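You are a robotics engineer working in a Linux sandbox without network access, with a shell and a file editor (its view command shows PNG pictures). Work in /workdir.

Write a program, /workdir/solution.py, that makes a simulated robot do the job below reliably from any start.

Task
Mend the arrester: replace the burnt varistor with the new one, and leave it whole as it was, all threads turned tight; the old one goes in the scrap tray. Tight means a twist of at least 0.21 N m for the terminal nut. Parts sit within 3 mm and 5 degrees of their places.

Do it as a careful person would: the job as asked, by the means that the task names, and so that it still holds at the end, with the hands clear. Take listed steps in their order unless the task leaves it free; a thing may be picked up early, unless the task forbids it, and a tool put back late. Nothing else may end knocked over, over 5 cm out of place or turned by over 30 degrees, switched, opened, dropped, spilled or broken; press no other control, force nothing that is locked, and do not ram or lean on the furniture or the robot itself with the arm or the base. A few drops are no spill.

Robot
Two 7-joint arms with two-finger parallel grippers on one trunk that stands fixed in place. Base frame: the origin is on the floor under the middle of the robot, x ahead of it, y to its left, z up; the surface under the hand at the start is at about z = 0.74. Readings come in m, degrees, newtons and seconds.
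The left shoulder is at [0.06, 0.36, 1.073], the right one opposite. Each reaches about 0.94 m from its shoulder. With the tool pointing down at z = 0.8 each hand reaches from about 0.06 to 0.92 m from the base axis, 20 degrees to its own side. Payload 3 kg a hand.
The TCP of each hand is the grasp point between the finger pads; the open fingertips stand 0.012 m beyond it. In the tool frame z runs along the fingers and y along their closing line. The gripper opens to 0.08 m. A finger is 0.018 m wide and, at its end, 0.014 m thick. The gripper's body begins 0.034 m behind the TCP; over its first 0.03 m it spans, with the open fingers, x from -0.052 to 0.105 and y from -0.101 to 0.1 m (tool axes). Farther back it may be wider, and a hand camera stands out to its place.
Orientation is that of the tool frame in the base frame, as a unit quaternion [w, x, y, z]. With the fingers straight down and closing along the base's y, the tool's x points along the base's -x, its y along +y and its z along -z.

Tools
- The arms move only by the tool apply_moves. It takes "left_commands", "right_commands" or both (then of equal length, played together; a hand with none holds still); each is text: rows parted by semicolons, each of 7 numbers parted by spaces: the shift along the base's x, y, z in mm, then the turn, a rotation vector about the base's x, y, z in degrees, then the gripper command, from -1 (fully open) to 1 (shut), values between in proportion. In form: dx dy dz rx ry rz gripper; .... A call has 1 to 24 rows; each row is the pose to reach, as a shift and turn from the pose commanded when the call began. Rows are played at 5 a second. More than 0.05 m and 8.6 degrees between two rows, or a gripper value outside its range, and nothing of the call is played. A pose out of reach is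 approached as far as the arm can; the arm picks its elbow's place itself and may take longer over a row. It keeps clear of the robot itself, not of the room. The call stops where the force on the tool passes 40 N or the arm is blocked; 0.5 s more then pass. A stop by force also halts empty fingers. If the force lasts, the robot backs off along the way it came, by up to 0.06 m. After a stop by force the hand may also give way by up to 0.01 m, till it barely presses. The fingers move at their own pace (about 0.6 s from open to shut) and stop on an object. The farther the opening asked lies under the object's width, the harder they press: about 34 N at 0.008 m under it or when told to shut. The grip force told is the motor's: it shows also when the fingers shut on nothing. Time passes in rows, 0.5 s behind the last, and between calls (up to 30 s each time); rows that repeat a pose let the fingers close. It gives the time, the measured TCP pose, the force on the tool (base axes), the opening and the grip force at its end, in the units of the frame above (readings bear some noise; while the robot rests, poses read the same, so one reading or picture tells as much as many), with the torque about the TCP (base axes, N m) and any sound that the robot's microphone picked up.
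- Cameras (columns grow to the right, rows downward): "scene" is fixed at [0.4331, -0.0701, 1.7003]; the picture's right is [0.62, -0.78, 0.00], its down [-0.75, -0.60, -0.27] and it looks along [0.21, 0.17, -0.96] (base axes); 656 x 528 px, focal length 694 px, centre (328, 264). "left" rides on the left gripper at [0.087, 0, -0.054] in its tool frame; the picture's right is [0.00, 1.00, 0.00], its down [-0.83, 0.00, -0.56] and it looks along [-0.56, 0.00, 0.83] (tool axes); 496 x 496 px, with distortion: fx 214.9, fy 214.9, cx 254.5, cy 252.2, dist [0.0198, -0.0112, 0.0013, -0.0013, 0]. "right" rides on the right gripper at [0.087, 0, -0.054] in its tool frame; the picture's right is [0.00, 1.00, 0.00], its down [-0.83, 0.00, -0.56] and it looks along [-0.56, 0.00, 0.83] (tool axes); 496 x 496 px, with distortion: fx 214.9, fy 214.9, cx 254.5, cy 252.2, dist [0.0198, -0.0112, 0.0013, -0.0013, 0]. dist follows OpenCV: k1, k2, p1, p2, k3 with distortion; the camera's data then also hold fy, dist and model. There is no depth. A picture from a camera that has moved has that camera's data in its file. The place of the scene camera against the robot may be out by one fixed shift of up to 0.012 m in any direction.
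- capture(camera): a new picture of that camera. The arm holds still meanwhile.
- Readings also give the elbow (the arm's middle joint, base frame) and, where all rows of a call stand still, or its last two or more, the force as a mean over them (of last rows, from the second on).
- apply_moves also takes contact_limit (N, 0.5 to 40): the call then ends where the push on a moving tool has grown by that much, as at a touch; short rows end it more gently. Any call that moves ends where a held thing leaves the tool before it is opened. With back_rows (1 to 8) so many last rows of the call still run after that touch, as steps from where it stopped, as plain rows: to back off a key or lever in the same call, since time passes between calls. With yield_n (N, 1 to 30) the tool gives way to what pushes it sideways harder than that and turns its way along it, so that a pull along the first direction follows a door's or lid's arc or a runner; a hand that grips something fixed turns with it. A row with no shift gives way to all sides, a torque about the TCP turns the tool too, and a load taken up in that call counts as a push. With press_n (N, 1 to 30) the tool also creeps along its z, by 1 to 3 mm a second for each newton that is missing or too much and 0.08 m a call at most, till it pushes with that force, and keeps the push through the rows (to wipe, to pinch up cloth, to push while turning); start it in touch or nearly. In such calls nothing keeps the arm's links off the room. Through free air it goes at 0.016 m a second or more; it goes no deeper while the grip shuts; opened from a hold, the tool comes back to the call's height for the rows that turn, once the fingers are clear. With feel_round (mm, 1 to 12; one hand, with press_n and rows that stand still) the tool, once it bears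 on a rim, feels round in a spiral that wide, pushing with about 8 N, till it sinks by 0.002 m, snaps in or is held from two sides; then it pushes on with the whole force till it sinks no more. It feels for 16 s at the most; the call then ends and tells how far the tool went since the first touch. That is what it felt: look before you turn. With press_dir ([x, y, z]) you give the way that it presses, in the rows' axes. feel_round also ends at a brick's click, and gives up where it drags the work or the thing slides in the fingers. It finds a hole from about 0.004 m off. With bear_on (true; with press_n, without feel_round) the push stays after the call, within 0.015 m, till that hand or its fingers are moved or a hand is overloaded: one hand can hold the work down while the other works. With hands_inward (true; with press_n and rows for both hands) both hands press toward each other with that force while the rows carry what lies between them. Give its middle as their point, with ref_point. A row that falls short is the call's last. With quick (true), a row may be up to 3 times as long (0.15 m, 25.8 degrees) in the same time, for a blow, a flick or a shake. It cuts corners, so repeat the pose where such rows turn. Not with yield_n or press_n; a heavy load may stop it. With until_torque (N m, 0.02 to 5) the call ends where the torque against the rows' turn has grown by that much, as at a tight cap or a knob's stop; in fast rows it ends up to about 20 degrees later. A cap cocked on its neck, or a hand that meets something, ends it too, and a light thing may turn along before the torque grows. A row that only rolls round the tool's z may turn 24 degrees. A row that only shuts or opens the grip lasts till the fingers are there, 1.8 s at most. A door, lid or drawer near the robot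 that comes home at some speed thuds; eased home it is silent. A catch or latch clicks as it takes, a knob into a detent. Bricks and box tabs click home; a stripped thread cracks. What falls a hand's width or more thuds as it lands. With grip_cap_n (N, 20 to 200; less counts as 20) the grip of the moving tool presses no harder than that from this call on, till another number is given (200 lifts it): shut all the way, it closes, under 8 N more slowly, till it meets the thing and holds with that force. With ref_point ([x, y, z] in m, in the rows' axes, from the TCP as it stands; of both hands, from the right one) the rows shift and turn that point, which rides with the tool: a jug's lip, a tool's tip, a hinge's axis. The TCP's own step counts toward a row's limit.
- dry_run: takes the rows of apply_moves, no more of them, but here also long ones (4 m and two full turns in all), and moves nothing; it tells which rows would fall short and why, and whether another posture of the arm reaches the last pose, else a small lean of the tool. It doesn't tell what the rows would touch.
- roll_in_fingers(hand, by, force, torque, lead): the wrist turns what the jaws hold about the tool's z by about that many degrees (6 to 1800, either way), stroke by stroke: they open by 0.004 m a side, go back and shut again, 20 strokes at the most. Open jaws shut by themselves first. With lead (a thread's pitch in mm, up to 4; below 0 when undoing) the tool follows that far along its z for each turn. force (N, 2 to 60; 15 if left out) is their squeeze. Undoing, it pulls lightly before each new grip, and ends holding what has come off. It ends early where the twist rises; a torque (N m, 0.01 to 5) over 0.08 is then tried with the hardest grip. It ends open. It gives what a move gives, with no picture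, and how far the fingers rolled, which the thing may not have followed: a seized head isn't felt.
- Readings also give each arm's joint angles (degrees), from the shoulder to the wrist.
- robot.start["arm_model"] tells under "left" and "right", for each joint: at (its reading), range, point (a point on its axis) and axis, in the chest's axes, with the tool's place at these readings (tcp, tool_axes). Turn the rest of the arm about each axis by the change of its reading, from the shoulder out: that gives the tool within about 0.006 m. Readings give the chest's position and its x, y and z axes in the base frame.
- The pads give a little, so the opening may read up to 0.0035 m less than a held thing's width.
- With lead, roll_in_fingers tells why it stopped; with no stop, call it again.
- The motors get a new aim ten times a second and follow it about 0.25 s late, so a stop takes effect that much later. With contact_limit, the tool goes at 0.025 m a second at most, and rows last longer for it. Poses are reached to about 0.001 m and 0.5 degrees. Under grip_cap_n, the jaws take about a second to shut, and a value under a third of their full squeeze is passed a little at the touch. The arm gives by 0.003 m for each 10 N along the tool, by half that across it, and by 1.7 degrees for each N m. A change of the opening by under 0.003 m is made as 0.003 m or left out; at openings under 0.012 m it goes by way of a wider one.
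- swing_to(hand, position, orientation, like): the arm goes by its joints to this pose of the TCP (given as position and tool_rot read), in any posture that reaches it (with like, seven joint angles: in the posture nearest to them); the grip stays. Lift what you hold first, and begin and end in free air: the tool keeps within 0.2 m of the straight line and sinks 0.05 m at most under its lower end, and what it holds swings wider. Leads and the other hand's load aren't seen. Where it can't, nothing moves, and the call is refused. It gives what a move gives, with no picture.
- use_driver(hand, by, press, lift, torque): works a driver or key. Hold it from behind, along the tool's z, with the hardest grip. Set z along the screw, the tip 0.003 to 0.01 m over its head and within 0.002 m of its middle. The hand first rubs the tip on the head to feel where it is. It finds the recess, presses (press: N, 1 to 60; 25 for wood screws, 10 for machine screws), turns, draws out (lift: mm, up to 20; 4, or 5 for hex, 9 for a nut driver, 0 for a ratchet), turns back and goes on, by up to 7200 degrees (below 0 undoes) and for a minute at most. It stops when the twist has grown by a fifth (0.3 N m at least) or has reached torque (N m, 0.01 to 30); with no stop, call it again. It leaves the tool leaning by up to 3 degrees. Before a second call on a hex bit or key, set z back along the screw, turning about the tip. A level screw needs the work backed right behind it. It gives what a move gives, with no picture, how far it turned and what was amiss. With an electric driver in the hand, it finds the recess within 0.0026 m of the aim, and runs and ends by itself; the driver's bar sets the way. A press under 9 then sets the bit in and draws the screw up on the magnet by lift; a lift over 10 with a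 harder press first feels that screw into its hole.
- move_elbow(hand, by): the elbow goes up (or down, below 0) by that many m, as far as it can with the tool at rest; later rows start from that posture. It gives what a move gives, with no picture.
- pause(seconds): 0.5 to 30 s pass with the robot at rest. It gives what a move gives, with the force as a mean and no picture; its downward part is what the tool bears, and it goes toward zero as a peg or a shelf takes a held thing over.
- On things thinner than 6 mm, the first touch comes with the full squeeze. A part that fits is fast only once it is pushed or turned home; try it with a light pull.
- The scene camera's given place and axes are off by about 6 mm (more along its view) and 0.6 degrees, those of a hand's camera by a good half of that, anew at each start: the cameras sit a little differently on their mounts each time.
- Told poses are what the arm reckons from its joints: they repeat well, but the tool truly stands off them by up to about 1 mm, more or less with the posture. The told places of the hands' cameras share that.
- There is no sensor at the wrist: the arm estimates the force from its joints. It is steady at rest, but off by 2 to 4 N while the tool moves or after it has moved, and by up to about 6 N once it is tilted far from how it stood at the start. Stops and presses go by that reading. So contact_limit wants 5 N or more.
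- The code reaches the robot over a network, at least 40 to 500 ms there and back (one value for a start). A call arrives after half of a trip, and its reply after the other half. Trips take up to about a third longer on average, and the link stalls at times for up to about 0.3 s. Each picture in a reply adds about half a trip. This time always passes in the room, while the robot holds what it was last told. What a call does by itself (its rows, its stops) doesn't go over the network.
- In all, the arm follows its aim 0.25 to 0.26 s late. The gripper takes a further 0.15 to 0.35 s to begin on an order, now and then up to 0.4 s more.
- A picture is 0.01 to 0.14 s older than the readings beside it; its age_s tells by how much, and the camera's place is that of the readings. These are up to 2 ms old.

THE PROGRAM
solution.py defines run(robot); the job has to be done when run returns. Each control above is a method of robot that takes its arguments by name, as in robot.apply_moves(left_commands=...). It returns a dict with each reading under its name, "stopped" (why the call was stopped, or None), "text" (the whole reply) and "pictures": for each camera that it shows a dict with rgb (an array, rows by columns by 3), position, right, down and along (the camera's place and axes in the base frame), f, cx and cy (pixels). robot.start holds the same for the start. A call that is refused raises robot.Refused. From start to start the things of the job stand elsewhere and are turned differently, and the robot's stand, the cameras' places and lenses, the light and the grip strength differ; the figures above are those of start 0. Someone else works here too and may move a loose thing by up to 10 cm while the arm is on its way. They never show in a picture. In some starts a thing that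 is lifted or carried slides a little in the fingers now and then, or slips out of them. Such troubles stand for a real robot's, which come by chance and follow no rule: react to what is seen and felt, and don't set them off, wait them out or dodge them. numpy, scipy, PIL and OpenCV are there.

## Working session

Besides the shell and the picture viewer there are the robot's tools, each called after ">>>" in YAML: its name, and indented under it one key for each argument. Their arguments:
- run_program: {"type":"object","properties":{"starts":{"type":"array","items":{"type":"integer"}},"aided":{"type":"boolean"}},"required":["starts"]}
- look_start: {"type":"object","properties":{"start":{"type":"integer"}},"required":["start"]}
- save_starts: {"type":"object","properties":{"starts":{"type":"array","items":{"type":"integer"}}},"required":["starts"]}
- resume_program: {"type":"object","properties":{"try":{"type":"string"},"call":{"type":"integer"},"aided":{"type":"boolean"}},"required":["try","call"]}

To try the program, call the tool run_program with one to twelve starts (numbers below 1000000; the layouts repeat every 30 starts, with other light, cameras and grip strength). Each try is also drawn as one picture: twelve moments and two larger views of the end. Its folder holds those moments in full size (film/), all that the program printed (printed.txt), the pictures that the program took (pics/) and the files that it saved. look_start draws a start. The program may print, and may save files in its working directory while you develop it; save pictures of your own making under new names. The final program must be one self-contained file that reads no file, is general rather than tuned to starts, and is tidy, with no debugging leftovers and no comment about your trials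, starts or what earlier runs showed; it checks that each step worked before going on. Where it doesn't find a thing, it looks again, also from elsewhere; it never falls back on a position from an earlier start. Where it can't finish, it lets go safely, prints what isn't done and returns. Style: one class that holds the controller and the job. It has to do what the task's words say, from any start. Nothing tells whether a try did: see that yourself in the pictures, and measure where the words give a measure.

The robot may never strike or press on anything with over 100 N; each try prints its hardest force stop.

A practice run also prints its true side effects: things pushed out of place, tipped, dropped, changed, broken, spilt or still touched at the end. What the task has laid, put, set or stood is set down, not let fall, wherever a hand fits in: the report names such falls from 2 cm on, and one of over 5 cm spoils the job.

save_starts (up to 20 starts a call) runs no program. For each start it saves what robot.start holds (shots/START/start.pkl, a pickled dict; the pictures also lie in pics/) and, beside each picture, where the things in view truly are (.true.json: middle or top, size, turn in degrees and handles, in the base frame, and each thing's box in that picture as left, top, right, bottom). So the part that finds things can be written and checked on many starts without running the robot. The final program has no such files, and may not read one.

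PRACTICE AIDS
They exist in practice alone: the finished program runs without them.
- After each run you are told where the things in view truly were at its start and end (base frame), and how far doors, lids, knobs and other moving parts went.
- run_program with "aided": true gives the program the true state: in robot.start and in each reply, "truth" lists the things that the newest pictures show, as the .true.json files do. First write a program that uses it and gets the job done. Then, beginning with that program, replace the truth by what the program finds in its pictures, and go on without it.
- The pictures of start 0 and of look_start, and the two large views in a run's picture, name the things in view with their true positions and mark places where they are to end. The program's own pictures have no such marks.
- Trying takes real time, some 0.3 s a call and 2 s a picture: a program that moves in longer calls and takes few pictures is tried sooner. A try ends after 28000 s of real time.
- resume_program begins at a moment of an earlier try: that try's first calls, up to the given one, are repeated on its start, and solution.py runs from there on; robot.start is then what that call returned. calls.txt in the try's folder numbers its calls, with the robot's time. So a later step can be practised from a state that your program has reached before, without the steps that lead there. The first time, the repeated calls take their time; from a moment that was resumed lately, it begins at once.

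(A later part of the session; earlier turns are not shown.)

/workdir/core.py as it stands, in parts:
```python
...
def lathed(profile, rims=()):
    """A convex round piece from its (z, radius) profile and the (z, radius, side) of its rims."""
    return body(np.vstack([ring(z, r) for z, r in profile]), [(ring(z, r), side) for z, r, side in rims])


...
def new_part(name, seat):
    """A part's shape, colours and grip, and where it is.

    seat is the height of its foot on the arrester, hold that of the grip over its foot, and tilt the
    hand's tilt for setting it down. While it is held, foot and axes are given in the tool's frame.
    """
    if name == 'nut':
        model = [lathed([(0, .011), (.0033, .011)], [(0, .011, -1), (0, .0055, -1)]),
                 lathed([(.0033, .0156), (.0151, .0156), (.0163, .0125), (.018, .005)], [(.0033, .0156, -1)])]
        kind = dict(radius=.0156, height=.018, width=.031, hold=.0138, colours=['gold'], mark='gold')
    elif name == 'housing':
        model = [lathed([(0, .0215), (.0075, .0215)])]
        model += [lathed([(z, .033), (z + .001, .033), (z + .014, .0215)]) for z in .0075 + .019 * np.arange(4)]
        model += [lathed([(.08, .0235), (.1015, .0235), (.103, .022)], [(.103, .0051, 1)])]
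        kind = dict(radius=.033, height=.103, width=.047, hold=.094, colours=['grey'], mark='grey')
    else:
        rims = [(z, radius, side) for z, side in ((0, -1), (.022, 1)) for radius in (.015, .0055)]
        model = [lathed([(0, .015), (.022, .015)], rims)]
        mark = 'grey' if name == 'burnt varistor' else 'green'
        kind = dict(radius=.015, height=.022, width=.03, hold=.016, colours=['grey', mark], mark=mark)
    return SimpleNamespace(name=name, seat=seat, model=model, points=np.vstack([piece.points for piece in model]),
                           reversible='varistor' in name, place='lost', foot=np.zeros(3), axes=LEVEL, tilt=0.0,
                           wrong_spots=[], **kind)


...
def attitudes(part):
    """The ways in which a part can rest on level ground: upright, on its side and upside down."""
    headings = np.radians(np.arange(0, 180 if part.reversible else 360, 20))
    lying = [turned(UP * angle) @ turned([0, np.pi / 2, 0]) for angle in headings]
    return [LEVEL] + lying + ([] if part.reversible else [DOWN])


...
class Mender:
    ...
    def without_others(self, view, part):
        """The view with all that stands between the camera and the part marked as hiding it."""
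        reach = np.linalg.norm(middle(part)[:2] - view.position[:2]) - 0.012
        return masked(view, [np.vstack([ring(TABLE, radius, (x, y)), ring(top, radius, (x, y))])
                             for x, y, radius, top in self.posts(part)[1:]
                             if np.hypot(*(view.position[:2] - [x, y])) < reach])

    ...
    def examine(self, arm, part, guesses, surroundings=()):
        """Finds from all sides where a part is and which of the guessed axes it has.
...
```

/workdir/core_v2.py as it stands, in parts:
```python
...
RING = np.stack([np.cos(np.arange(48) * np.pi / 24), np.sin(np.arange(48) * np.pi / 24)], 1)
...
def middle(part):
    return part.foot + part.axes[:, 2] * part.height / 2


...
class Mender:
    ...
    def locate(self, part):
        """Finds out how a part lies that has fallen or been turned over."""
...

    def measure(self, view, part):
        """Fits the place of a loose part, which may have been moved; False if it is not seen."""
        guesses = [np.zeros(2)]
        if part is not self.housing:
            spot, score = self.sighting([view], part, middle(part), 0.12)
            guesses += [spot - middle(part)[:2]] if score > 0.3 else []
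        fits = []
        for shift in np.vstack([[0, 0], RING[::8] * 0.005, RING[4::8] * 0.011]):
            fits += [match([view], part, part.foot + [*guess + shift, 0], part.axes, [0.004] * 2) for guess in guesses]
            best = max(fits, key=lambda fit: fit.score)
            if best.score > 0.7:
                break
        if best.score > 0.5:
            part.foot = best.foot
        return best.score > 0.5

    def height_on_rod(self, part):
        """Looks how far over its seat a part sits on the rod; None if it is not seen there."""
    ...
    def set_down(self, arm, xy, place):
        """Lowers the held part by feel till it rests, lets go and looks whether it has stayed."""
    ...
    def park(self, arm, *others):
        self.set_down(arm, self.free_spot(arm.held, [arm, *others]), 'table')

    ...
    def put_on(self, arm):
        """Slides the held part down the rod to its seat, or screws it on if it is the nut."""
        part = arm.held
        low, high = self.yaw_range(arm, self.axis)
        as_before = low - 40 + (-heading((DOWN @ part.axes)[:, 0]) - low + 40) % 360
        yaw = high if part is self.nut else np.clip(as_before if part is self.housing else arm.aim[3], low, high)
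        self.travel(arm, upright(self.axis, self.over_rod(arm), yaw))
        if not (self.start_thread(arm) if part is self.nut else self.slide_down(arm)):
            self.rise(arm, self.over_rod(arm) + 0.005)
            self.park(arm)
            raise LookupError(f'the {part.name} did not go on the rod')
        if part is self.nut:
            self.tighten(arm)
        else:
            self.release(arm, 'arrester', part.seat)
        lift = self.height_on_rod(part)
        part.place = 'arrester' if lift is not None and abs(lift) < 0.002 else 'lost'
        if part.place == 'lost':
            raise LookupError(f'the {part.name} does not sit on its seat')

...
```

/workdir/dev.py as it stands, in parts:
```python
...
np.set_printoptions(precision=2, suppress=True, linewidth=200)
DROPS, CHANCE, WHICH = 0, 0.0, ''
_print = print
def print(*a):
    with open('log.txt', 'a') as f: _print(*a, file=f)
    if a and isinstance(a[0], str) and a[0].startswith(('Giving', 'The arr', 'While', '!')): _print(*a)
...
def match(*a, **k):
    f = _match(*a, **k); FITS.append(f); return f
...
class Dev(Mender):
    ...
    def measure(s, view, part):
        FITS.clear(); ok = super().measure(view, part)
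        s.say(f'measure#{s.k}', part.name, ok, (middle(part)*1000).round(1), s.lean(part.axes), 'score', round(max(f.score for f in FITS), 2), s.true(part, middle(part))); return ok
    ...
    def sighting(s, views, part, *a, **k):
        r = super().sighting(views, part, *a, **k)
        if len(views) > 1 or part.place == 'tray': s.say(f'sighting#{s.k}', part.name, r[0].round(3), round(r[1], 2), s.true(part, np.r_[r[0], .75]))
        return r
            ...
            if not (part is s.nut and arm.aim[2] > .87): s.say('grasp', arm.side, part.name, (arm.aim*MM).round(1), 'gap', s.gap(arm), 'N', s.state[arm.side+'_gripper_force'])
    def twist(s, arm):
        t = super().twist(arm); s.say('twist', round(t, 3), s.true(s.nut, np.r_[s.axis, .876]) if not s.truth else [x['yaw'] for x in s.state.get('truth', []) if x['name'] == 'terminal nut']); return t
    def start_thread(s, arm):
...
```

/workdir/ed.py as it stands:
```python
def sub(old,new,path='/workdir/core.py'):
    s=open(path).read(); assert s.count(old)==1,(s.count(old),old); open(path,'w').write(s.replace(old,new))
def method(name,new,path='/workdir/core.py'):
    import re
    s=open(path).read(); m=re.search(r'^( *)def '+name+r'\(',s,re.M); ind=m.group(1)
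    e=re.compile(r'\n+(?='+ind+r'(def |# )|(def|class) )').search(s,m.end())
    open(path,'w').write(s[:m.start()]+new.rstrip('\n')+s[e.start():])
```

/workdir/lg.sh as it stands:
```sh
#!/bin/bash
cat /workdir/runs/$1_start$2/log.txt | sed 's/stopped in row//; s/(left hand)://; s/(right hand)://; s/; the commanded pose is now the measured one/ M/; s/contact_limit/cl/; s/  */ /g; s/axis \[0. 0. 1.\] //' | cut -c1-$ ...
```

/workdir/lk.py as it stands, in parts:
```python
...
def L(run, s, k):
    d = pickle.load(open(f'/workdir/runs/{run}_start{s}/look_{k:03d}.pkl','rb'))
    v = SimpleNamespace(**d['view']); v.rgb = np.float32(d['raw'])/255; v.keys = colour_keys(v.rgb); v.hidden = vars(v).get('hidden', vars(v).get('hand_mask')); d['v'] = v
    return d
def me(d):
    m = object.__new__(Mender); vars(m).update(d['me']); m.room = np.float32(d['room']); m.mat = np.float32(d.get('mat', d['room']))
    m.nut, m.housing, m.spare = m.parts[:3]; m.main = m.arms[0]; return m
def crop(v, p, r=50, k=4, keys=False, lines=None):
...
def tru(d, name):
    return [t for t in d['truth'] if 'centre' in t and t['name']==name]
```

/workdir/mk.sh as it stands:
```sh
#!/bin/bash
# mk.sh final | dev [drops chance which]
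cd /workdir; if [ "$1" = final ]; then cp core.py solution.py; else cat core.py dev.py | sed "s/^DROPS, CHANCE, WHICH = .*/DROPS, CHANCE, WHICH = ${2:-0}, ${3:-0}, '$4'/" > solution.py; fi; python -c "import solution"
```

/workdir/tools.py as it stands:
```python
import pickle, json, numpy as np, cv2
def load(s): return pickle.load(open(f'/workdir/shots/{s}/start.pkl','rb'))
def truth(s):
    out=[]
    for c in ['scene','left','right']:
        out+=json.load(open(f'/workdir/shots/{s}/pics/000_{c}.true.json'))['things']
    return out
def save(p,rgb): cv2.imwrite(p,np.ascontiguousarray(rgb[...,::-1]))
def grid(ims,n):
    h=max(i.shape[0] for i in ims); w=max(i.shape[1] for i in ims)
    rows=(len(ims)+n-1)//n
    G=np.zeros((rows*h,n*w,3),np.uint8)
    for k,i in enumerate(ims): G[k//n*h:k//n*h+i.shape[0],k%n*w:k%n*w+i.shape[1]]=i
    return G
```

```bash
cd /workdir && python - <<'E'
from ed import *
method('measure','''    def measure(self, view, part):
        """Fits the place of a loose part, which may have been moved; False if it is not seen."""
        guesses = [np.zeros(2)]
        if part is not self.housing:
            spot, score = self.sighting([view], part, middle(part), 0.12)
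            guesses += [spot - middle(part)[:2]] if score > 0.3 else []
        view, fits = self.without_others(view, part), []
        for shift in np.vstack([[0, 0], RING[::8] * 0.005, RING[4::8] * 0.011]):
            fits += [match([view], part, part.foot + [*guess + shift, 0], part.axes, [0.004] * 2) for guess in guesses]
            best = max(fits, key=lambda fit: fit.score)
            if best.score > 0.7:
                break
        seen = best.score > (0.5 if part.place == 'table' else 0.38)
        if seen:
            part.foot = best.foot
        return seen
''')
sub('''            self.park(arm)
            raise LookupError(f'the {part.name} did not go on the rod')
''','''            self.park(arm)
            self.locate(part)
            raise LookupError(f'the {part.name} did not go on the rod')
''')
sub("DROPS, CHANCE, WHICH = 0, 0.0, ''\n","DROPS, CHANCE, WHICH = 0, 0.0, ''\nCHECK = WHICH == 'check'\n",'dev.py')
sub("    def twist(s, arm):\n","""    def set_down(s, arm, xy, place):
        part = arm.held; super().set_down(arm, xy, place)
        if CHECK and place == 'table': s.locate(part)
    def twist(s, arm):
""",'dev.py')
E
./mk.sh dev 0 0 check
```

```text
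(no output)
```

>>> run_program:
  starts: [20,21,22,23,25,26]
  aided: true

```text
start 20: the program ran to its end; ended at 590 s after 313 calls; force stops 1, the hardest at 40 N; side effects: none; picture: runs/021_start20/film.png
truly, at the start (base frame, m): varistor middle [0.703, -0.022, 0.751], turned -53.0 degrees; arrester housing middle [0.65, 0.08, 0.815], turned -90.0 degrees; terminal nut middle [0.65, 0.08, 0.876], turned -90.0 degrees; scrap tray top [0.554, -0.093, 0.743], turned -95.0 degrees; tail resistor middle [0.655, -0.32, 0.787], turned -75.0 degrees; connecting cup middle [0.57, -0.32, 0.757], turned -98.0 degrees; scrap tray middle [0.554, -0.093, 0.757], turned -95.0 degrees; connecting cup middle [0.57, -0.4, 0.757], turned -70.0 degrees; blue capacitor middle [0.74, -0.32, 0.787], turned -102.0 degrees; connecting cup middle [0.655, -0.4, 0.757], turned -105.0 degrees; connecting cup middle [0.57, -0.48, 0.757], turned -90.0 degrees; support insulator middle [0.74, -0.4, 0.787], turned -82.0 degrees; connecting cup middle [0.655, -0.48, 0.757], turned -80.0 degrees; spark guard middle [0.67, 0.515, 0.824], turned -90.0 degrees
truly, at the end (base frame, m): arrester housing middle [0.651, 0.08, 0.815], turned -90.0 degrees; terminal nut middle [0.65, 0.08, 0.876], turned -91.0 degrees; burnt varistor middle [0.55, -0.089, 0.754], turned -140.0 degrees; scrap tray top [0.554, -0.093, 0.743], turned -95.0 degrees; dome nut middle [0.53, 0.48, 0.752], turned -90.0 degrees; spark guard middle [0.67, 0.515, 0.824], turned -90.0 degrees; connecting cup middle [0.57, -0.48, 0.757], turned -90.0 degrees; connecting cup middle [0.57, -0.4, 0.757], turned -70.0 degrees; connecting cup middle [0.57, -0.32, 0.757], turned -98.0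 degrees; tail resistor middle [0.655, -0.32, 0.787], turned -75.0 degrees
The arrester is mended.

start 21: the program ran to its end; ended at 577 s after 311 calls; force stops 0; side effects: none; picture: runs/021_start21/film.png
truly, at the start (base frame, m): varistor middle [0.72, 0.32, 0.751], turned 27.0 degrees; arrester housing middle [0.7, 0.18, 0.815], turned -90.0 degrees; terminal nut middle [0.7, 0.18, 0.876], turned -90.0 degrees; scrap tray top [0.606, 0.008, 0.743], turned -78.0 degrees; tail resistor middle [0.705, -0.22, 0.787], turned -75.0 degrees; blue capacitor middle [0.79, -0.22, 0.787], turned -102.0 degrees; connecting cup middle [0.62, -0.22, 0.757], turned -98.0 degrees; scrap tray middle [0.606, 0.008, 0.757], turned -78.0 degrees; support insulator middle [0.79, -0.3, 0.787], turned -82.0 degrees; connecting cup middle [0.705, -0.3, 0.757], turned -105.0 degrees; connecting cup middle [0.62, -0.3, 0.757], turned -70.0 degrees; yellow capacitor middle [0.79, -0.38, 0.787], turned -95.0 degrees; connecting cup middle [0.705, -0.38, 0.757], turned -80.0 degrees; connecting cup middle [0.62, -0.38, 0.757], turned -90.0 degrees
truly, at the end (base frame, m): arrester housing middle [0.7, 0.181, 0.815], turned -80.0 degrees; terminal nut middle [0.7, 0.18, 0.876], turned -81.0 degrees; burnt varistor middle [0.595, 0.002, 0.754], turned -80.0 degrees; scrap tray top [0.606, 0.008, 0.743], turned -78.0 degrees; connecting cup middle [0.62, -0.38, 0.757], turned -90.0 degrees
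The arrester is mended.

start 22: the program ran to its end; ended at 1003 s after 593 calls; force stops 0; side effects: none; picture: runs/021_start22/film.png
truly, at the start (base frame, m): varistor middle [0.597, 0.183, 0.751], turned -111.0 degrees; arrester housing middle [0.7, 0.18, 0.815], turned -90.0 degrees; terminal nut middle [0.7, 0.18, 0.876], turned -90.0 degrees; scrap tray top [0.667, -0.008, 0.743], turned -87.0 degrees; tail resistor middle [0.705, -0.22, 0.787], turned -75.0 degrees; blue capacitor middle [0.79, -0.22, 0.787], turned -102.0 degrees; connecting cup middle [0.62, -0.22, 0.757], turned -98.0 degrees; support insulator middle [0.79, -0.3, 0.787], turned -82.0 degrees; connecting cup middle [0.62, -0.3, 0.757], turned -70.0 degrees; connecting cup middle [0.705, -0.3, 0.757], turned -105.0 degrees; scrap tray middle [0.667, -0.008, 0.757], turned -87.0 degrees; dome nut middle [0.58, 0.58, 0.752], turned -90.0 degrees; spark guard middle [0.72, 0.615, 0.824], turned -90.0 degrees; yellow capacitor middle [0.79, -0.38, 0.787], turned -95.0 degrees
truly, at the end (base frame, m): varistor middle [0.597, 0.183, 0.751], turned -111.0 degrees; arrester housing middle [0.7, 0.18, 0.815], turned -90.0 degrees; terminal nut middle [0.663, 0.315, 0.756], turned -28.0 degrees; scrap tray top [0.667, -0.008, 0.743], turned -87.0 degrees; dome nut middle [0.58, 0.58, 0.752], turned -90.0 degrees; connecting cup middle [0.62, -0.38, 0.757], turned -90.0 degrees
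Giving up: the nut does not get to the table. Not done: open the arrester, scrap the burnt varistor, fit the new varistor, close the arrester, tighten the nut.

start 23: the program ran to its end; ended at 350 s after 197 calls; force stops 0; side effects: none; picture: runs/021_start23/film.png
truly, at the start (base frame, m): varistor middle [0.389, 0.164, 0.751], turned 28.0 degrees; arrester housing middle [0.5, -0.02, 0.815], turned -90.0 degrees; terminal nut middle [0.5, -0.02, 0.876], turned -90.0 degrees; scrap tray top [0.471, -0.184, 0.743], turned -82.0 degrees; blue capacitor middle [0.59, -0.42, 0.787], turned -102.0 degrees; tail resistor middle [0.505, -0.42, 0.787], turned -75.0 degrees; support insulator middle [0.59, -0.5, 0.787], turned -82.0 degrees; scrap tray middle [0.471, -0.184, 0.757], turned -82.0 degrees; connecting cup middle [0.42, -0.42, 0.757], turned -98.0 degrees; spark guard middle [0.52, 0.415, 0.824], turned -90.0 degrees; connecting cup middle [0.505, -0.5, 0.757], turned -105.0 degrees; leaflet middle [0.743, 0.084, 0.873], turned -85.0 degrees; yellow capacitor middle [0.59, -0.58, 0.787], turned -95.0 degrees; connecting cup middle [0.42, -0.5, 0.757], turned -70.0 degrees; connecting cup middle [0.505, -0.58, 0.757], turned -80.0 degrees
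truly, at the end (base frame, m): varistor middle [0.389, 0.164, 0.751], turned 28.0 degrees; arrester housing middle [0.5, -0.02, 0.815], turned -90.0 degrees; terminal nut middle [0.339, 0.347, 0.749], turned -123.0 degrees; scrap tray top [0.471, -0.184, 0.743], turned -82.0 degrees; spark guard middle [0.52, 0.415, 0.824], turned -90.0 degrees; tail resistor middle [0.505, -0.42, 0.787], turned -75.0 degrees; dome nut middle [0.38, 0.455, 0.752], turned -90.0 degrees; connecting cup middle [0.42, -0.42, 0.757], turned -98.0 degrees; connecting cup middle [0.42, -0.5, 0.757], turned -70.0 degrees; dome nut middle [0.38, 0.38, 0.752], turned -90.0 degrees; connecting cup middle [0.505, -0.5, 0.757], turned -105.0 degrees; blue capacitor middle [0.59, -0.42, 0.787], turned -102.0 degrees; support insulator middle [0.59, -0.5, 0.787], turned -82.0 degrees; connecting cup middle [0.42, -0.58, 0.757], turned -90.0 degrees; connecting cup middle [0.505, -0.58, 0.757], turned -80.0 degrees; yellow capacitor middle [0.59, -0.58, 0.787], turned -95.0 degrees
Giving up: the nut is nowhere to be seen. Not done: open the arrester, scrap the burnt varistor, fit the new varistor, close the arrester, tighten the nut.

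start 25: the program ran to its end; ended at 596 s after 402 calls; force stops 0; side effects: none; picture: runs/021_start25/film.png
truly, at the start (base frame, m): varistor middle [0.643, 0.215, 0.751], turned -82.0 degrees; arrester housing middle [0.65, 0.03, 0.815], turned -90.0 degrees; terminal nut middle [0.65, 0.03, 0.876], turned -90.0 degrees; scrap tray top [0.593, -0.203, 0.743], turned -101.0 degrees; scrap tray middle [0.593, -0.203, 0.757], turned -101.0 degrees; tail resistor middle [0.655, -0.37, 0.787], turned -75.0 degrees; spark guard middle [0.67, 0.465, 0.824], turned -90.0 degrees; blue capacitor middle [0.74, -0.37, 0.787], turned -102.0 degrees; connecting cup middle [0.57, -0.37, 0.757], turned -98.0 degrees; dome nut middle [0.53, 0.43, 0.752], turned -90.0 degrees; support insulator middle [0.74, -0.45, 0.787], turned -82.0 degrees; connecting cup middle [0.57, -0.45, 0.757], turned -70.0 degrees; connecting cup middle [0.655, -0.45, 0.757], turned -105.0 degrees; dome nut middle [0.53, 0.505, 0.752], turned -90.0 degrees
truly, at the end (base frame, m): varistor middle [0.643, 0.215, 0.751], turned -82.0 degrees; arrester housing middle [0.65, 0.03, 0.815], turned -90.0 degrees; terminal nut middle [0.594, 0.15, 0.749], turned -17.0 degrees; scrap tray top [0.593, -0.203, 0.743], turned -101.0 degrees; connecting cup middle [0.57, -0.45, 0.757], turned -70.0 degrees; connecting cup middle [0.57, -0.37, 0.757], turned -98.0 degrees; connecting cup middle [0.57, -0.53, 0.757], turned -90.0 degrees; tail resistor middle [0.655, -0.37, 0.787], turned -75.0 degrees; connecting cup middle [0.655, -0.45, 0.757], turned -105.0 degrees
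Giving up: the nut does not get to the table. Not done: open the arrester, scrap the burnt varistor, fit the new varistor, close the arrester, tighten the nut.

start 26: the program ran to its end; ended at 547 s after 303 calls; force stops 0; side effects: none; picture: runs/021_start26/film.png
truly, at the start (base frame, m): varistor middle [0.657, 0.181, 0.751], turned -7.0 degrees; arrester housing middle [0.6, 0.08, 0.815], turned -90.0 degrees; terminal nut middle [0.6, 0.08, 0.876], turned -90.0 degrees; scrap tray top [0.527, -0.101, 0.743], turned -105.0 degrees; tail resistor middle [0.605, -0.32, 0.787], turned -75.0 degrees; scrap tray middle [0.527, -0.101, 0.757], turned -105.0 degrees; connecting cup middle [0.52, -0.32, 0.757], turned -98.0 degrees; spark guard middle [0.62, 0.515, 0.824], turned -90.0 degrees; blue capacitor middle [0.69, -0.32, 0.787], turned -102.0 degrees; connecting cup middle [0.52, -0.4, 0.757], turned -70.0 degrees; connecting cup middle [0.605, -0.4, 0.757], turned -105.0 degrees; support insulator middle [0.69, -0.4, 0.787], turned -82.0 degrees; dome nut middle [0.48, 0.48, 0.752], turned -90.0 degrees
truly, at the end (base frame, m): arrester housing middle [0.6, 0.079, 0.815], turned -90.0 degrees; terminal nut middle [0.6, 0.08, 0.876], turned -131.0 degrees; burnt varistor middle [0.521, -0.096, 0.754], turned -150.0 degrees; scrap tray top [0.527, -0.101, 0.743], turned -105.0 degrees; spark guard middle [0.62, 0.515, 0.824], turned -90.0 degrees; dome nut middle [0.48, 0.48, 0.752], turned -90.0 degrees; connecting cup middle [0.52, -0.48, 0.757], turned -90.0 degrees; dome nut middle [0.48, 0.555, 0.752], turned -90.0 degrees; connecting cup middle [0.52, -0.4, 0.757], turned -70.0 degrees; connecting cup middle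 [0.52, -0.32, 0.757], turned -98.0 degrees; tail resistor middle [0.605, -0.32, 0.787], turned -75.0 degrees; connecting cup middle [0.605, -0.48, 0.757], turned -80.0 degrees; connecting cup middle [0.605, -0.4, 0.757], turned -105.0 degrees; yellow capacitor middle [0.69, -0.48, 0.787], turned -95.0 degrees; support insulator middle [0.69, -0.4, 0.787], turned -82.0 degrees
The arrester is mended.
```

```bash
cd /workdir && for s in 22 23 25; do echo "=== $s"; ./lg.sh 021 $s 190 | sed -n '3,28p'; done
```

```text
=== 22
[18 26s] examine#7 left nut [700. 179.5 876. ] [('0/0', 0.78, 574)] err [-0. -0.5 0. ] tilt 0 yaw -90
[18 26s] sighting#7 new varistor [0.6 0.18] 0.98 err [ 1.4 -4.6 -1. ] tilt 0 yaw -111
[18 26s] == carry nut arrester -> table
[24 46s] play {'cl': 7} [700.3 179.6 882. 79.3 -0.2 -0.1] F [1.1, 0.9, -0.7] gap 0.0314 3 touch; line
[30 59s] play {'cl': 7} [700.2 179.6 883.4 79.1 -0.1 -0.1] F [0.9, 0.1, 0.0] gap 0.0311 3 touch; line
[36 72s] play {'cl': 7} [700.2 179.2 884.2 79.7 -0. -0.2] F [0.4, -0.9, -2.3] gap 0.0311 3 touch; line
[42 85s] play {'cl': 7} [700.3 179.4 885.7 79. -0.2 0. ] F [0.6, 0.1, -1.9] gap 0.031 3 touch; line
[48 97s] play {'cl': 7} [700.2 179.4 886.6 79.2 -0.1 0.1] F [0.0, 0.1, -0.7] gap 0.0312 3 touch; line
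[54 110s] play {'cl': 7} [700.5 179.8 887.6 79. -0.2 0. ] F [-1.4, -0.9, -1.0] gap 0.0314 3 touch; line
[60 123s] play {'cl': 7} [700.1 179.4 888.7 79.1 -0. -0.2] F [0.2, 0.9, -1.2] gap 0.031 3 touch; line
[67 137s] rest at [660. 310. 754. 59. 0. 0.] room 31.0
[71 145s] play {'cl': 7} [660.6 310. 754.1 59.3 0. 0. ] F [0.2, 0.6, 1.0] gap 0.0312 13 touch; line
[74 148s] measure#8 nut True [660.1 309.8 749. ] 0/-144 score 0.92 err [ 0.1 -0.2 0. ] tilt 0 yaw -30
[87 164s] sighting#12 nut [0.66 0.31] 0.98 err [-1.2 -0.3 1. ] tilt 0 yaw -30
[87 164s] examine#12 left nut [660.5 309.9 749. ] [('179/-99', 0.61, 121), ('1/69', 0.86, 87)] err [ 0.5 -0.1 0. ] tilt 0 yaw -30
[87 164s] == carry nut astray -> table
[89 168s] grip [ 662. 313. 759. -120. -35. 0.] then 55 room 41.0
[94 175s] measure#13 nut True [660. 309.7 749. ] 179/-99 score 0.46 err [ 0. -0.3 0. ] tilt 0 yaw -30
[98 182s] measure#14 nut True [645.6 293.1 749. ] 179/-99 score 0.55 err [-14.4 -16.9 0. ] tilt 0 yaw -30
Trying again: the nut has moved.
[99 185s] == carry nut astray -> table
[100 185s] grip [ 647. 296. 759. -110. -35. 0.] then 55 room 34.0
[102 186s] measure#15 nut True [661.3 312. 749. ] 179/-99 score 0.48 err [1.3 2. 0. ] tilt 0 yaw -30
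Trying again: the nut has moved.
[102 186s] == carry nut astray -> table
[103 186s] grip [ 662. 315. 759. -110. -35. 0.] then 55 room 48.0
=== 23
[18 23s] examine#7 left nut [500. -19.8 876. ] [('0/0', 0.86, 708)] err [0. 0.2 0. ] tilt 0 yaw -90
[18 23s] sighting#7 new varistor [0.39 0.16] 0.99 err [ 1.3 -0.4 -1. ] tilt 0 yaw 28
[18 23s] == carry nut arrester -> table
[24 43s] play {'cl': 7} [499.8 -20.3 882.4 54.1 0.1 0.1] F [1.0, -2.6, 0.1] gap 0.0313 3 touch; line
[30 56s] play {'cl': 7} [500. -19.9 883.4 54.3 -0.2 0.2] F [-0.2, -0.9, -0.6] gap 0.0309 3 touch; line
[36 69s] play {'cl': 7} [500.1 -20.1 884.3 54.2 -0.1 0.1] F [0.2, -3.2, -0.5] gap 0.0313 3 touch; line
[42 82s] play {'cl': 7} [500.3 -20. 885.5 54.1 0.1 -0.1] F [1.6, -1.9, -0.5] gap 0.0309 3 touch; line
[48 94s] play {'cl': 7} [499.9 -20. 886.9 54.3 -0.2 0.3] F [0.1, -1.8, -0.6] gap 0.0309 3 touch; line
[54 107s] play {'cl': 7} [500. -20.2 888.5 54. 0.1 0.1] F [0.4, -3.2, -0.1] gap 0.0309 3 touch; line
[60 120s] play {'cl': 7} [500.1 -20.2 889.2 54.3 0.1 0.1] F [0.0, -3.6, -0.4] gap 0.0313 3 touch; line
[67 134s] rest at [460. 110. 754. -46. 0. 0.] room 31.0
[71 144s] play {'cl': 7} [460.1 110. 753.8 -45.8 -0.1 0. ] F [0.0, -1.2, 0.8] gap 0.0313 12 touch; line
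[74 147s] measure#8 nut True [460.3 110. 749. ] 0/157 score 0.96 err [ 0.3 -0. 0. ] tilt 0 yaw -110
[90 167s] sighting#12 nut [0.46 0.11] 0.99 err [ 0. -0.4 1. ] tilt 0 yaw -110
[90 167s] examine#12 left nut [460.6 109.8 749.3] [('179/175', 0.64, 154), ('0/-150', 0.91, 113)] err [ 0.6 -0.2 0.3] tilt 0 yaw -110
[90 167s] == carry nut astray -> table
[92 171s] grip [ 463. 112. 759. -127. -35. 0.] then 55 room 16.0
[97 179s] measure#13 nut True [460.4 109.9 749.3] 179/175 score 0.51 err [ 0.4 -0.1 0.3] tilt 0 yaw -110
[100 185s] measure#14 nut True [463.8 98.3 749.3] 179/175 score 0.68 err [ 3.8 -11.7 0.3] tilt 0 yaw -110
Trying again: the nut has moved.
[101 187s] == carry nut astray -> table
[102 187s] grip [463. 102. 759. -77. -35. 0.] then 55 room 18.0
[104 190s] measure#15 nut True [460.6 110.6 749.3] 179/175 score 0.6 err [0.6 0.6 0.3] tilt 0 yaw -110
Trying again: the nut has moved.
[104 190s] == carry nut astray -> table
[105 190s] grip [ 463. 113. 759. -137. -35. 0.] then 55 room 18.0
=== 25
[18 21s] examine#7 left nut [649.4 29. 876. ] [('0/0', 0.8, 628)] err [-0.6 -1. 0. ] tilt 0 yaw -90
[18 21s] sighting#7 new varistor [0.64 0.21] 0.97 err [-1.3 -0.3 -1. ] tilt 0 yaw -82
[18 21s] == carry nut arrester -> table
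[24 41s] play {'cl': 7} [649.5 28.9 881.4 65.5 -0.2 0.3] F [0.9, -1.0, -0.5] gap 0.0309 3 touch; line
[30 52s] play {'cl': 7} [649.6 29.2 882.6 65.6 -0.2 0.1] F [-1.0, 0.8, 0.4] gap 0.0313 3 touch; line
[36 65s] play {'cl': 7} [649.7 29.4 883.1 65.7 -0.2 0.1] F [0.4, 0.1, 0.5] gap 0.0309 3 touch; line
[42 76s] play {'cl': 7} [649.6 29.6 885.3 65.9 -0.3 -0. ] F [-1.2, -1.1, 0.0] gap 0.0313 3 touch; line
[48 88s] play {'cl': 7} [649.7 29.4 886.5 65.5 -0.1 0.2] F [-0.5, -1.0, -0.1] gap 0.0313 3 touch; line
[54 99s] play {'cl': 7} [649.8 29.6 887.4 65.6 -0.2 0.1] F [0.8, -1.3, 1.0] gap 0.0309 3 touch; line
[60 111s] play {'cl': 7} [649.9 29.8 889.5 65.6 -0.1 -0.1] F [0.7, 0.0, 0.2] gap 0.0309 3 touch; line
[67 123s] rest at [590. 150. 754. 66. 0. 0.] room 25.0
[71 131s] play {'cl': 7} [590.5 150.2 755.6 65.8 -0.1 0.1] F [0.9, -1.2, 1.2] gap 0.0309 12 touch; line
[74 133s] measure#8 nut True [589.8 149.4 749. ] 0/-41 score 0.75 err [-1.2 -1.6 0. ] tilt 0 yaw -12
[88 147s] sighting#12 nut [0.59 0.15] 1.0 err [-1.5 -1. 1. ] tilt 0 yaw -12
[88 147s] examine#12 left nut [590.2 150. 748.7] [('179/174', 0.61, 139), ('0/-17', 0.84, 101)] err [-0.8 -1. -0.3] tilt 0 yaw -12
[88 147s] == carry nut astray -> table
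[92 151s] grip [587. 151. 759. -27. -35. 0.] then 54 room 15.0
[97 159s] measure#13 nut True [588.4 152. 748.7] 179/174 score 0.51 err [-2.6 1. -0.3] tilt 0 yaw -12
[101 165s] measure#14 nut True [591.3 149.3 748.7] 179/174 score 0.64 err [ 0.3 -1.7 -0.3] tilt 0 yaw -12
[103 167s] grasp left nut [588.5 150.4 758.9 -26.8 -35. 0. ] gap 0.0309 N 32.3
[105 168s] rest at [ 590. 150. 759. -157. 54. 0.] room 5.0
[111 189s] play {'cl': 7} [ 590.3 149.7 756.9 -156.7 53.9 0.1] F [2.6, -2.1, 1.4] gap 0.0309 20 touch; line
[128 213s] sighting#18 nut [0.6 0.15] 0.68 err [ 0.8 -0.1 -6. ] tilt 90 yaw 113
[128 213s] examine#18 left nut [603.3 147.6 755.9] [('90/-157', 0.79, 144), ('87/22', 0.65, 84)] err [ 0.3 -0.4 -0.1] tilt 90 yaw 113
[141 232s] sighting#22 nut [0.6 0.15] 0.68 err [ 0.5 0.5 -6. ] tilt 90 yaw 113
[141 232s] examine#22 left nut [603.1 147.8 755.7] [('89/-157', 0.76, 132), ('87/23', 0.65, 82)] err [ 0.1 -0.2 -0.3] tilt 90 yaw 113
```

```bash
cd /workdir && cat > t7.py <<'E'
from lk import *
ims=[]
for run,s,k in ('021',22,12),('021',23,12),('020',18,20),('020',17,38),('021',25,18):
    for j in range(k-3,k+1):
        d=L(run,s,j); T=tru(L(run,s,k),'terminal nut') or tru(d,'terminal nut'); p=np.array(T[0]['centre']) if T else middle(me(d).nut)
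        r=24 if (k-j)%2 else 36
        ims.append(crop(d['v'],p,r,216//(2*r)*1.0 if 0 else 216/(2*r)))
save('v/a.png',grid([ims[4*i+j] for j in range(4) for i in range(5)],5))
E
python t7.py
```

```text
(no output)
```

View /workdir/v/a.png

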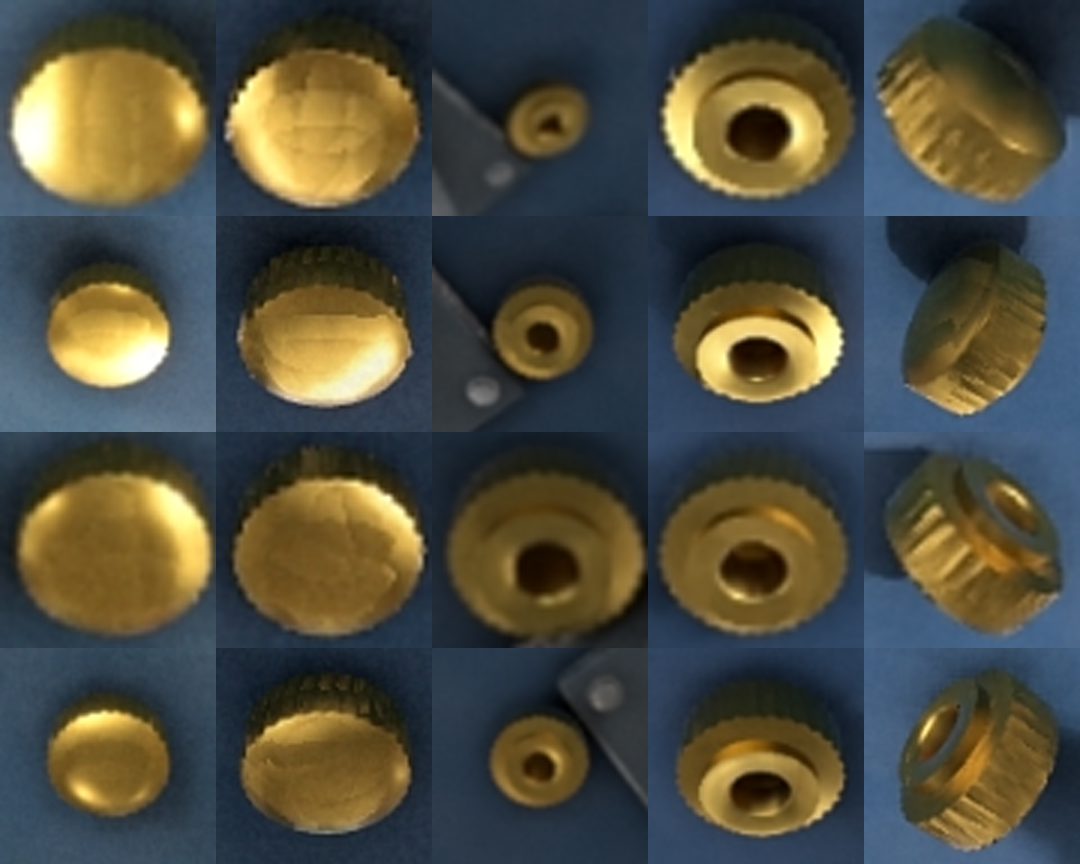

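```bash
cd /workdir && python - <<'E'
from ed import *
sub("""                 lathed([(.0033, .0156), (.0151, .0156), (.0163, .0125), (.018, .005)], [(.0033, .0156, -1)])]""",
"""                 lathed([(.0033, .0156), (.0151, .0156), (.0163, .0125), (.018, .005)],
                        [(.0033, .0156, -1), (.0151, .0156, 1)])]""")
E
cat > t8.py <<'E'
from lk import *
import sys, core, re
from multiprocessing import Pool
_m=core.match; F=[]; _al=core.align; H=[]
def al(*a,**k):
    r=_al(*a,**k); H.append(r[1]); return r
core.align=al
def mm(*a,**k):
    f=_m(*a,**k); f.n=len(H[-1]); F.append(f); return f
core.match=mm
def ex(a):
    run,s,k,name,tilt=a
    D=[L(run,s,j) for j in range(k-3,k+1)]; m=me(D[-1]); V=[d['v'] for d in D]
    cands=[p for p in m.parts if p.name==name]; part=cands[0]; part.wrong_spots=[]
    new=new_part(part.name,part.seat); part.model,part.points=new.model,new.points
    m.circle=lambda arm,part:V; F.clear()
    arm=[a for a in m.arms if a.side==D[-1]['side']][0]
    try: m.examine(arm,part,attitudes(part))
    except LookupError as e: pass
    b=sorted(F,key=lambda f:-f.merit); o=[f for f in b if (abs(f.axes[:,2]@b[0].axes[:,2]) if part.reversible else f.axes[:,2]@b[0].axes[:,2])<.7][:1]
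    return f'{run}_{s}#{k} {name} true {tilt}: '+' | '.join(f'{np.degrees(np.arccos(np.clip(f.axes[2,2],-1,1))):.0f} s{f.score:.2f} n{f.n} m{f.merit:.0f}' for f in b[:1]+o)
def cases(runs,want,most=2):
    out=[]
    for p in sorted(sum([glob.glob(f'runs/{r}_start*/log.txt') for r in runs],[])):
        run,s=re.findall(r'runs/(\d+)_start(\d+)',p)[0]; seen={}
        for k,name,tilt in re.findall(r'examine#(\d+) \w+ ([a-z ]+) \[.*tilt (\d+)',open(p).read()):
            if int(k)>7 and want in name and seen.get((name,tilt),0)<most: seen[name,tilt]=seen.get((name,tilt),0)+1; out.append((run,int(s),int(k),name,tilt))
    return out
if __name__=='__main__':
    with Pool(6) as p: print('\n'.join(p.map(ex,cases(sys.argv[1].split(','),sys.argv[2],int(sys.argv[3])))))
E
nproc; OMP_NUM_THREADS=1 python t8.py 020,021 nut 1
```

```text
2
020_16#38 nut true 180: 180 s0.65 n739 m148 | 5 s0.70 n397 m99
020_16#44 nut true 90: 89 s0.75 n421 m125 | 87 s0.65 n415 m83
020_17#14 nut true 180: 179 s0.74 n604 m174 | 1 s0.76 n325 m100
020_17#68 nut true 90: 89 s0.73 n452 m125 | 88 s0.63 n458 m84
020_18#14 nut true 180: 179 s0.71 n487 m126 | 3 s0.74 n263 m77
021_20#12 nut true 0: 1 s0.78 n482 m157 | 178 s0.52 n839 m60
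021_21#12 nut true 0: 0 s0.79 n481 m163 | 179 s0.53 n847 m64
021_22#12 nut true 0: 1 s0.91 n405 m186 | 179 s0.61 n750 m121
021_22#31 nut true 90: 89 s0.73 n419 m118 | 87 s0.63 n415 m75
021_23#12 nut true 0: 0 s0.88 n465 m200 | 179 s0.64 n815 m154
021_23#23 nut true 180: 180 s0.75 n782 m234 | 2 s0.74 n435 m124
021_25#12 nut true 0: 1 s0.84 n483 m189 | 179 s0.61 n846 m139
021_25#18 nut true 90: 90 s0.78 n512 m169 | 87 s0.65 n511 m101
021_26#12 nut true 0: 1 s0.78 n444 m148 | 178 s0.52 n787 m56
```

```bash
cd /workdir && for s in 25 23 22; do echo "=== $s"; ./lg.sh 021 $s 150 | grep -v "sighting\|== carry\|touch; line" | sed -n '/grasp left nut.* -35/,$p' | head -22; done
```

```text
=== 25
[103 167s] grasp left nut [588.5 150.4 758.9 -26.8 -35. 0. ] gap 0.0309 N 32.3
[105 168s] rest at [ 590. 150. 759. -157. 54. 0.] room 5.0
[128 213s] examine#18 left nut [603.3 147.6 755.9] [('90/-157', 0.79, 144), ('87/22', 0.65, 84)] err [ 0.3 -0.4 -0.1] tilt 90 yaw 113
[141 232s] examine#22 left nut [603.1 147.8 755.7] [('89/-157', 0.76, 132), ('87/23', 0.65, 82)] err [ 0.1 -0.2 -0.3] tilt 90 yaw 113
[143 236s] grip [ 594. 144. 759. -157. 55. 0.] then -34 room -1.0
[147 243s] measure#23 nut True [602.7 146.2 755.7] 89/-157 score 0.89 err [-0.3 -1.8 -0.3] tilt 90 yaw 113
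[151 248s] measure#24 nut True [602.2 146.9 755.7] 89/-157 score 0.62 err [-0.8 -1.1 -0.3] tilt 90 yaw 113
[153 252s] grasp left nut [ 593. 143. 759.3 -157.3 54.9 -0. ] gap 0.0309 N 31.8
[155 253s] rest at [590. 150. 759. -17. -34. 0.] room 20.0
[178 289s] examine#28 left nut [593.7 148.9 749.2] [('180/122', 0.61, 132), ('0/-70', 0.81, 92)] err [-0.3 -1.1 0.2] tilt 0 yaw -28
[194 310s] examine#32 left nut [593.7 148.9 749.4] [('180/-66', 0.61, 134), ('1/18', 0.84, 99)] err [-0.3 -1.1 0.4] tilt 0 yaw -28
[198 315s] grip [591. 150. 759. -27. -35. 0.] then 55 room 14.0
[203 322s] measure#33 nut True [589.2 151.6 749.4] 180/-66 score 0.54 err [-4.8 1.6 0.4] tilt 0 yaw -28
[207 328s] measure#34 nut True [608.4 142.5 749.4] 180/-66 score 0.61 err [14.4 -7.5 0.4] tilt 0 yaw -28
Trying again: the nut has moved.
[209 330s] grip [605. 144. 759. -27. -35. 0.] then 55 room 8.0
[211 331s] measure#35 nut False [608.4 142.5 749.4] 180/-66 score 0.35 err [14.4 -7.5 0.4] tilt 0 yaw -28
Trying again: the nut is not where it was.
[233 358s] examine#42 left nut [594.2 148.3 750.1] [('179/-162', 0.58, 108), ('1/101', 0.78, 84)] err [ 0.2 -1.7 1.1] tilt 0 yaw -28
[238 363s] grip [592. 150. 760. -36. -35. 0.] then 54 room 11.0
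[243 370s] measure#43 nut True [593.3 149.6 750.1] 179/-162 score 0.55 err [-0.7 -0.4 1.1] tilt 0 yaw -28
[247 376s] measure#44 nut True [595.4 146.7 750.1] 179/-162 score 0.58 err [ 1.4 -3.3 1.1] tilt 0 yaw -28
=== 23
[172 306s] grasp left nut [ 477.6 116.5 759. -135.9 -35.1 -0. ] gap 0.0309 N 34.4
[174 307s] rest at [460. 110. 759. 34. 55. 0.] room 12.0
[176 314s] play {} [469.4 112.9 877.7 -52.6 8.9 0.1] F [0.7, -2.1, 1.5] gap 0.0 18 the held thing left the tool M
[176 314s] SOUND ['heard: thud']
Trying again: the nut slipped out of the fingers.
Giving up: the nut is nowhere to be seen. Not done: open the arrester, scrap the burnt varistor, fit the new varistor, close the arrester, tighten the
=== 22
[111 200s] grasp left nut [ 659.6 309.8 759. -109.8 -35. -0. ] gap 0.031 N 34.1
[113 202s] rest at [660. 310. 759. 40. 55. 0.] room 19.0
[129 233s] examine#21 left nut [679.6 324.2 749.2] [('179/47', 0.66, 150), ('79/-5', 0.52, 19)] no truth
[142 258s] examine#25 left nut [679.5 323.8 748.7] [('180/58', 0.73, 207), ('1/-93', 0.78, 71)] no truth
[144 263s] grip [ 682. 326. 759. -128. -35. 0.] then 55 room 41.0
[149 269s] measure#26 nut True [678.7 323.2 748.7] 180/58 score 0.68 no truth
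[153 276s] measure#27 nut True [680.9 325.5 748.7] 180/58 score 0.7 no truth
[155 279s] grasp left nut [ 683.1 328.2 758.8 -128.2 -35. -0.1] gap 0.031 N 33.7
[157 280s] rest at [660. 310. 759. 42. 55. 0.] room 21.0
[174 314s] examine#31 left nut [655.1 302.8 756.4] [('88/-140', 0.78, 114), ('88/46', 0.63, 62)] err [ 0.1 -0.2 0.4] tilt 90 yaw -49
[183 329s] examine#35 left nut [655.3 302.4 756.3] [('89/-139', 0.79, 118), ('87/41', 0.62, 58)] err [ 0.3 -0.6 0.3] tilt 90 yaw -49
[186 334s] grip [ 652. 299. 760. -139. -35. 0.] then -35 room 11.0
[191 340s] measure#36 nut True [655.8 303.2 756.3] 89/-139 score 0.83 err [0.8 0.2 0.3] tilt 90 yaw -49
[195 346s] measure#37 nut True [653.5 301.7 756.3] 89/-139 score 0.56 err [-1.5 -1.3 0.3] tilt 90 yaw -49
[197 351s] grasp left nut [ 649.8 298.5 759.6 -139. -34.9 -0. ] gap 0.0312 N 33.9
[199 352s] rest at [ 660. 310. 759. -129. -35. 0.] room 31.0
[217 384s] examine#41 left nut [660.3 317.8 755.2] [('89/-129', 0.72, 93), ('87/52', 0.61, 54)] err [ 0.3 -0.2 -0.8] tilt 90 yaw -39
[229 404s] examine#45 left nut [660.5 318. 755.8] [('89/-130', 0.71, 109), ('87/51', 0.6, 61)] err [ 0.5 -0. -0.2] tilt 90 yaw -39
[230 409s] grip [ 657. 314. 756. -130. 0. 0.] then 0 room 18.0
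[235 414s] measure#46 nut True [660.7 318.1 755.8] 89/-130 score 0.75 err [ 0.7 0.1 -0.2] tilt 90 yaw -39
[238 420s] measure#47 nut True [660.7 318.3 755.8] 89/-130 score 0.63 err [ 0.7 0.3 -0.2] tilt 90 yaw -39
[239 424s] grasp left nut [ 657.5 314.3 755.9 -129.9 -0.1 -0. ] gap 0.0312 N 34.2
```

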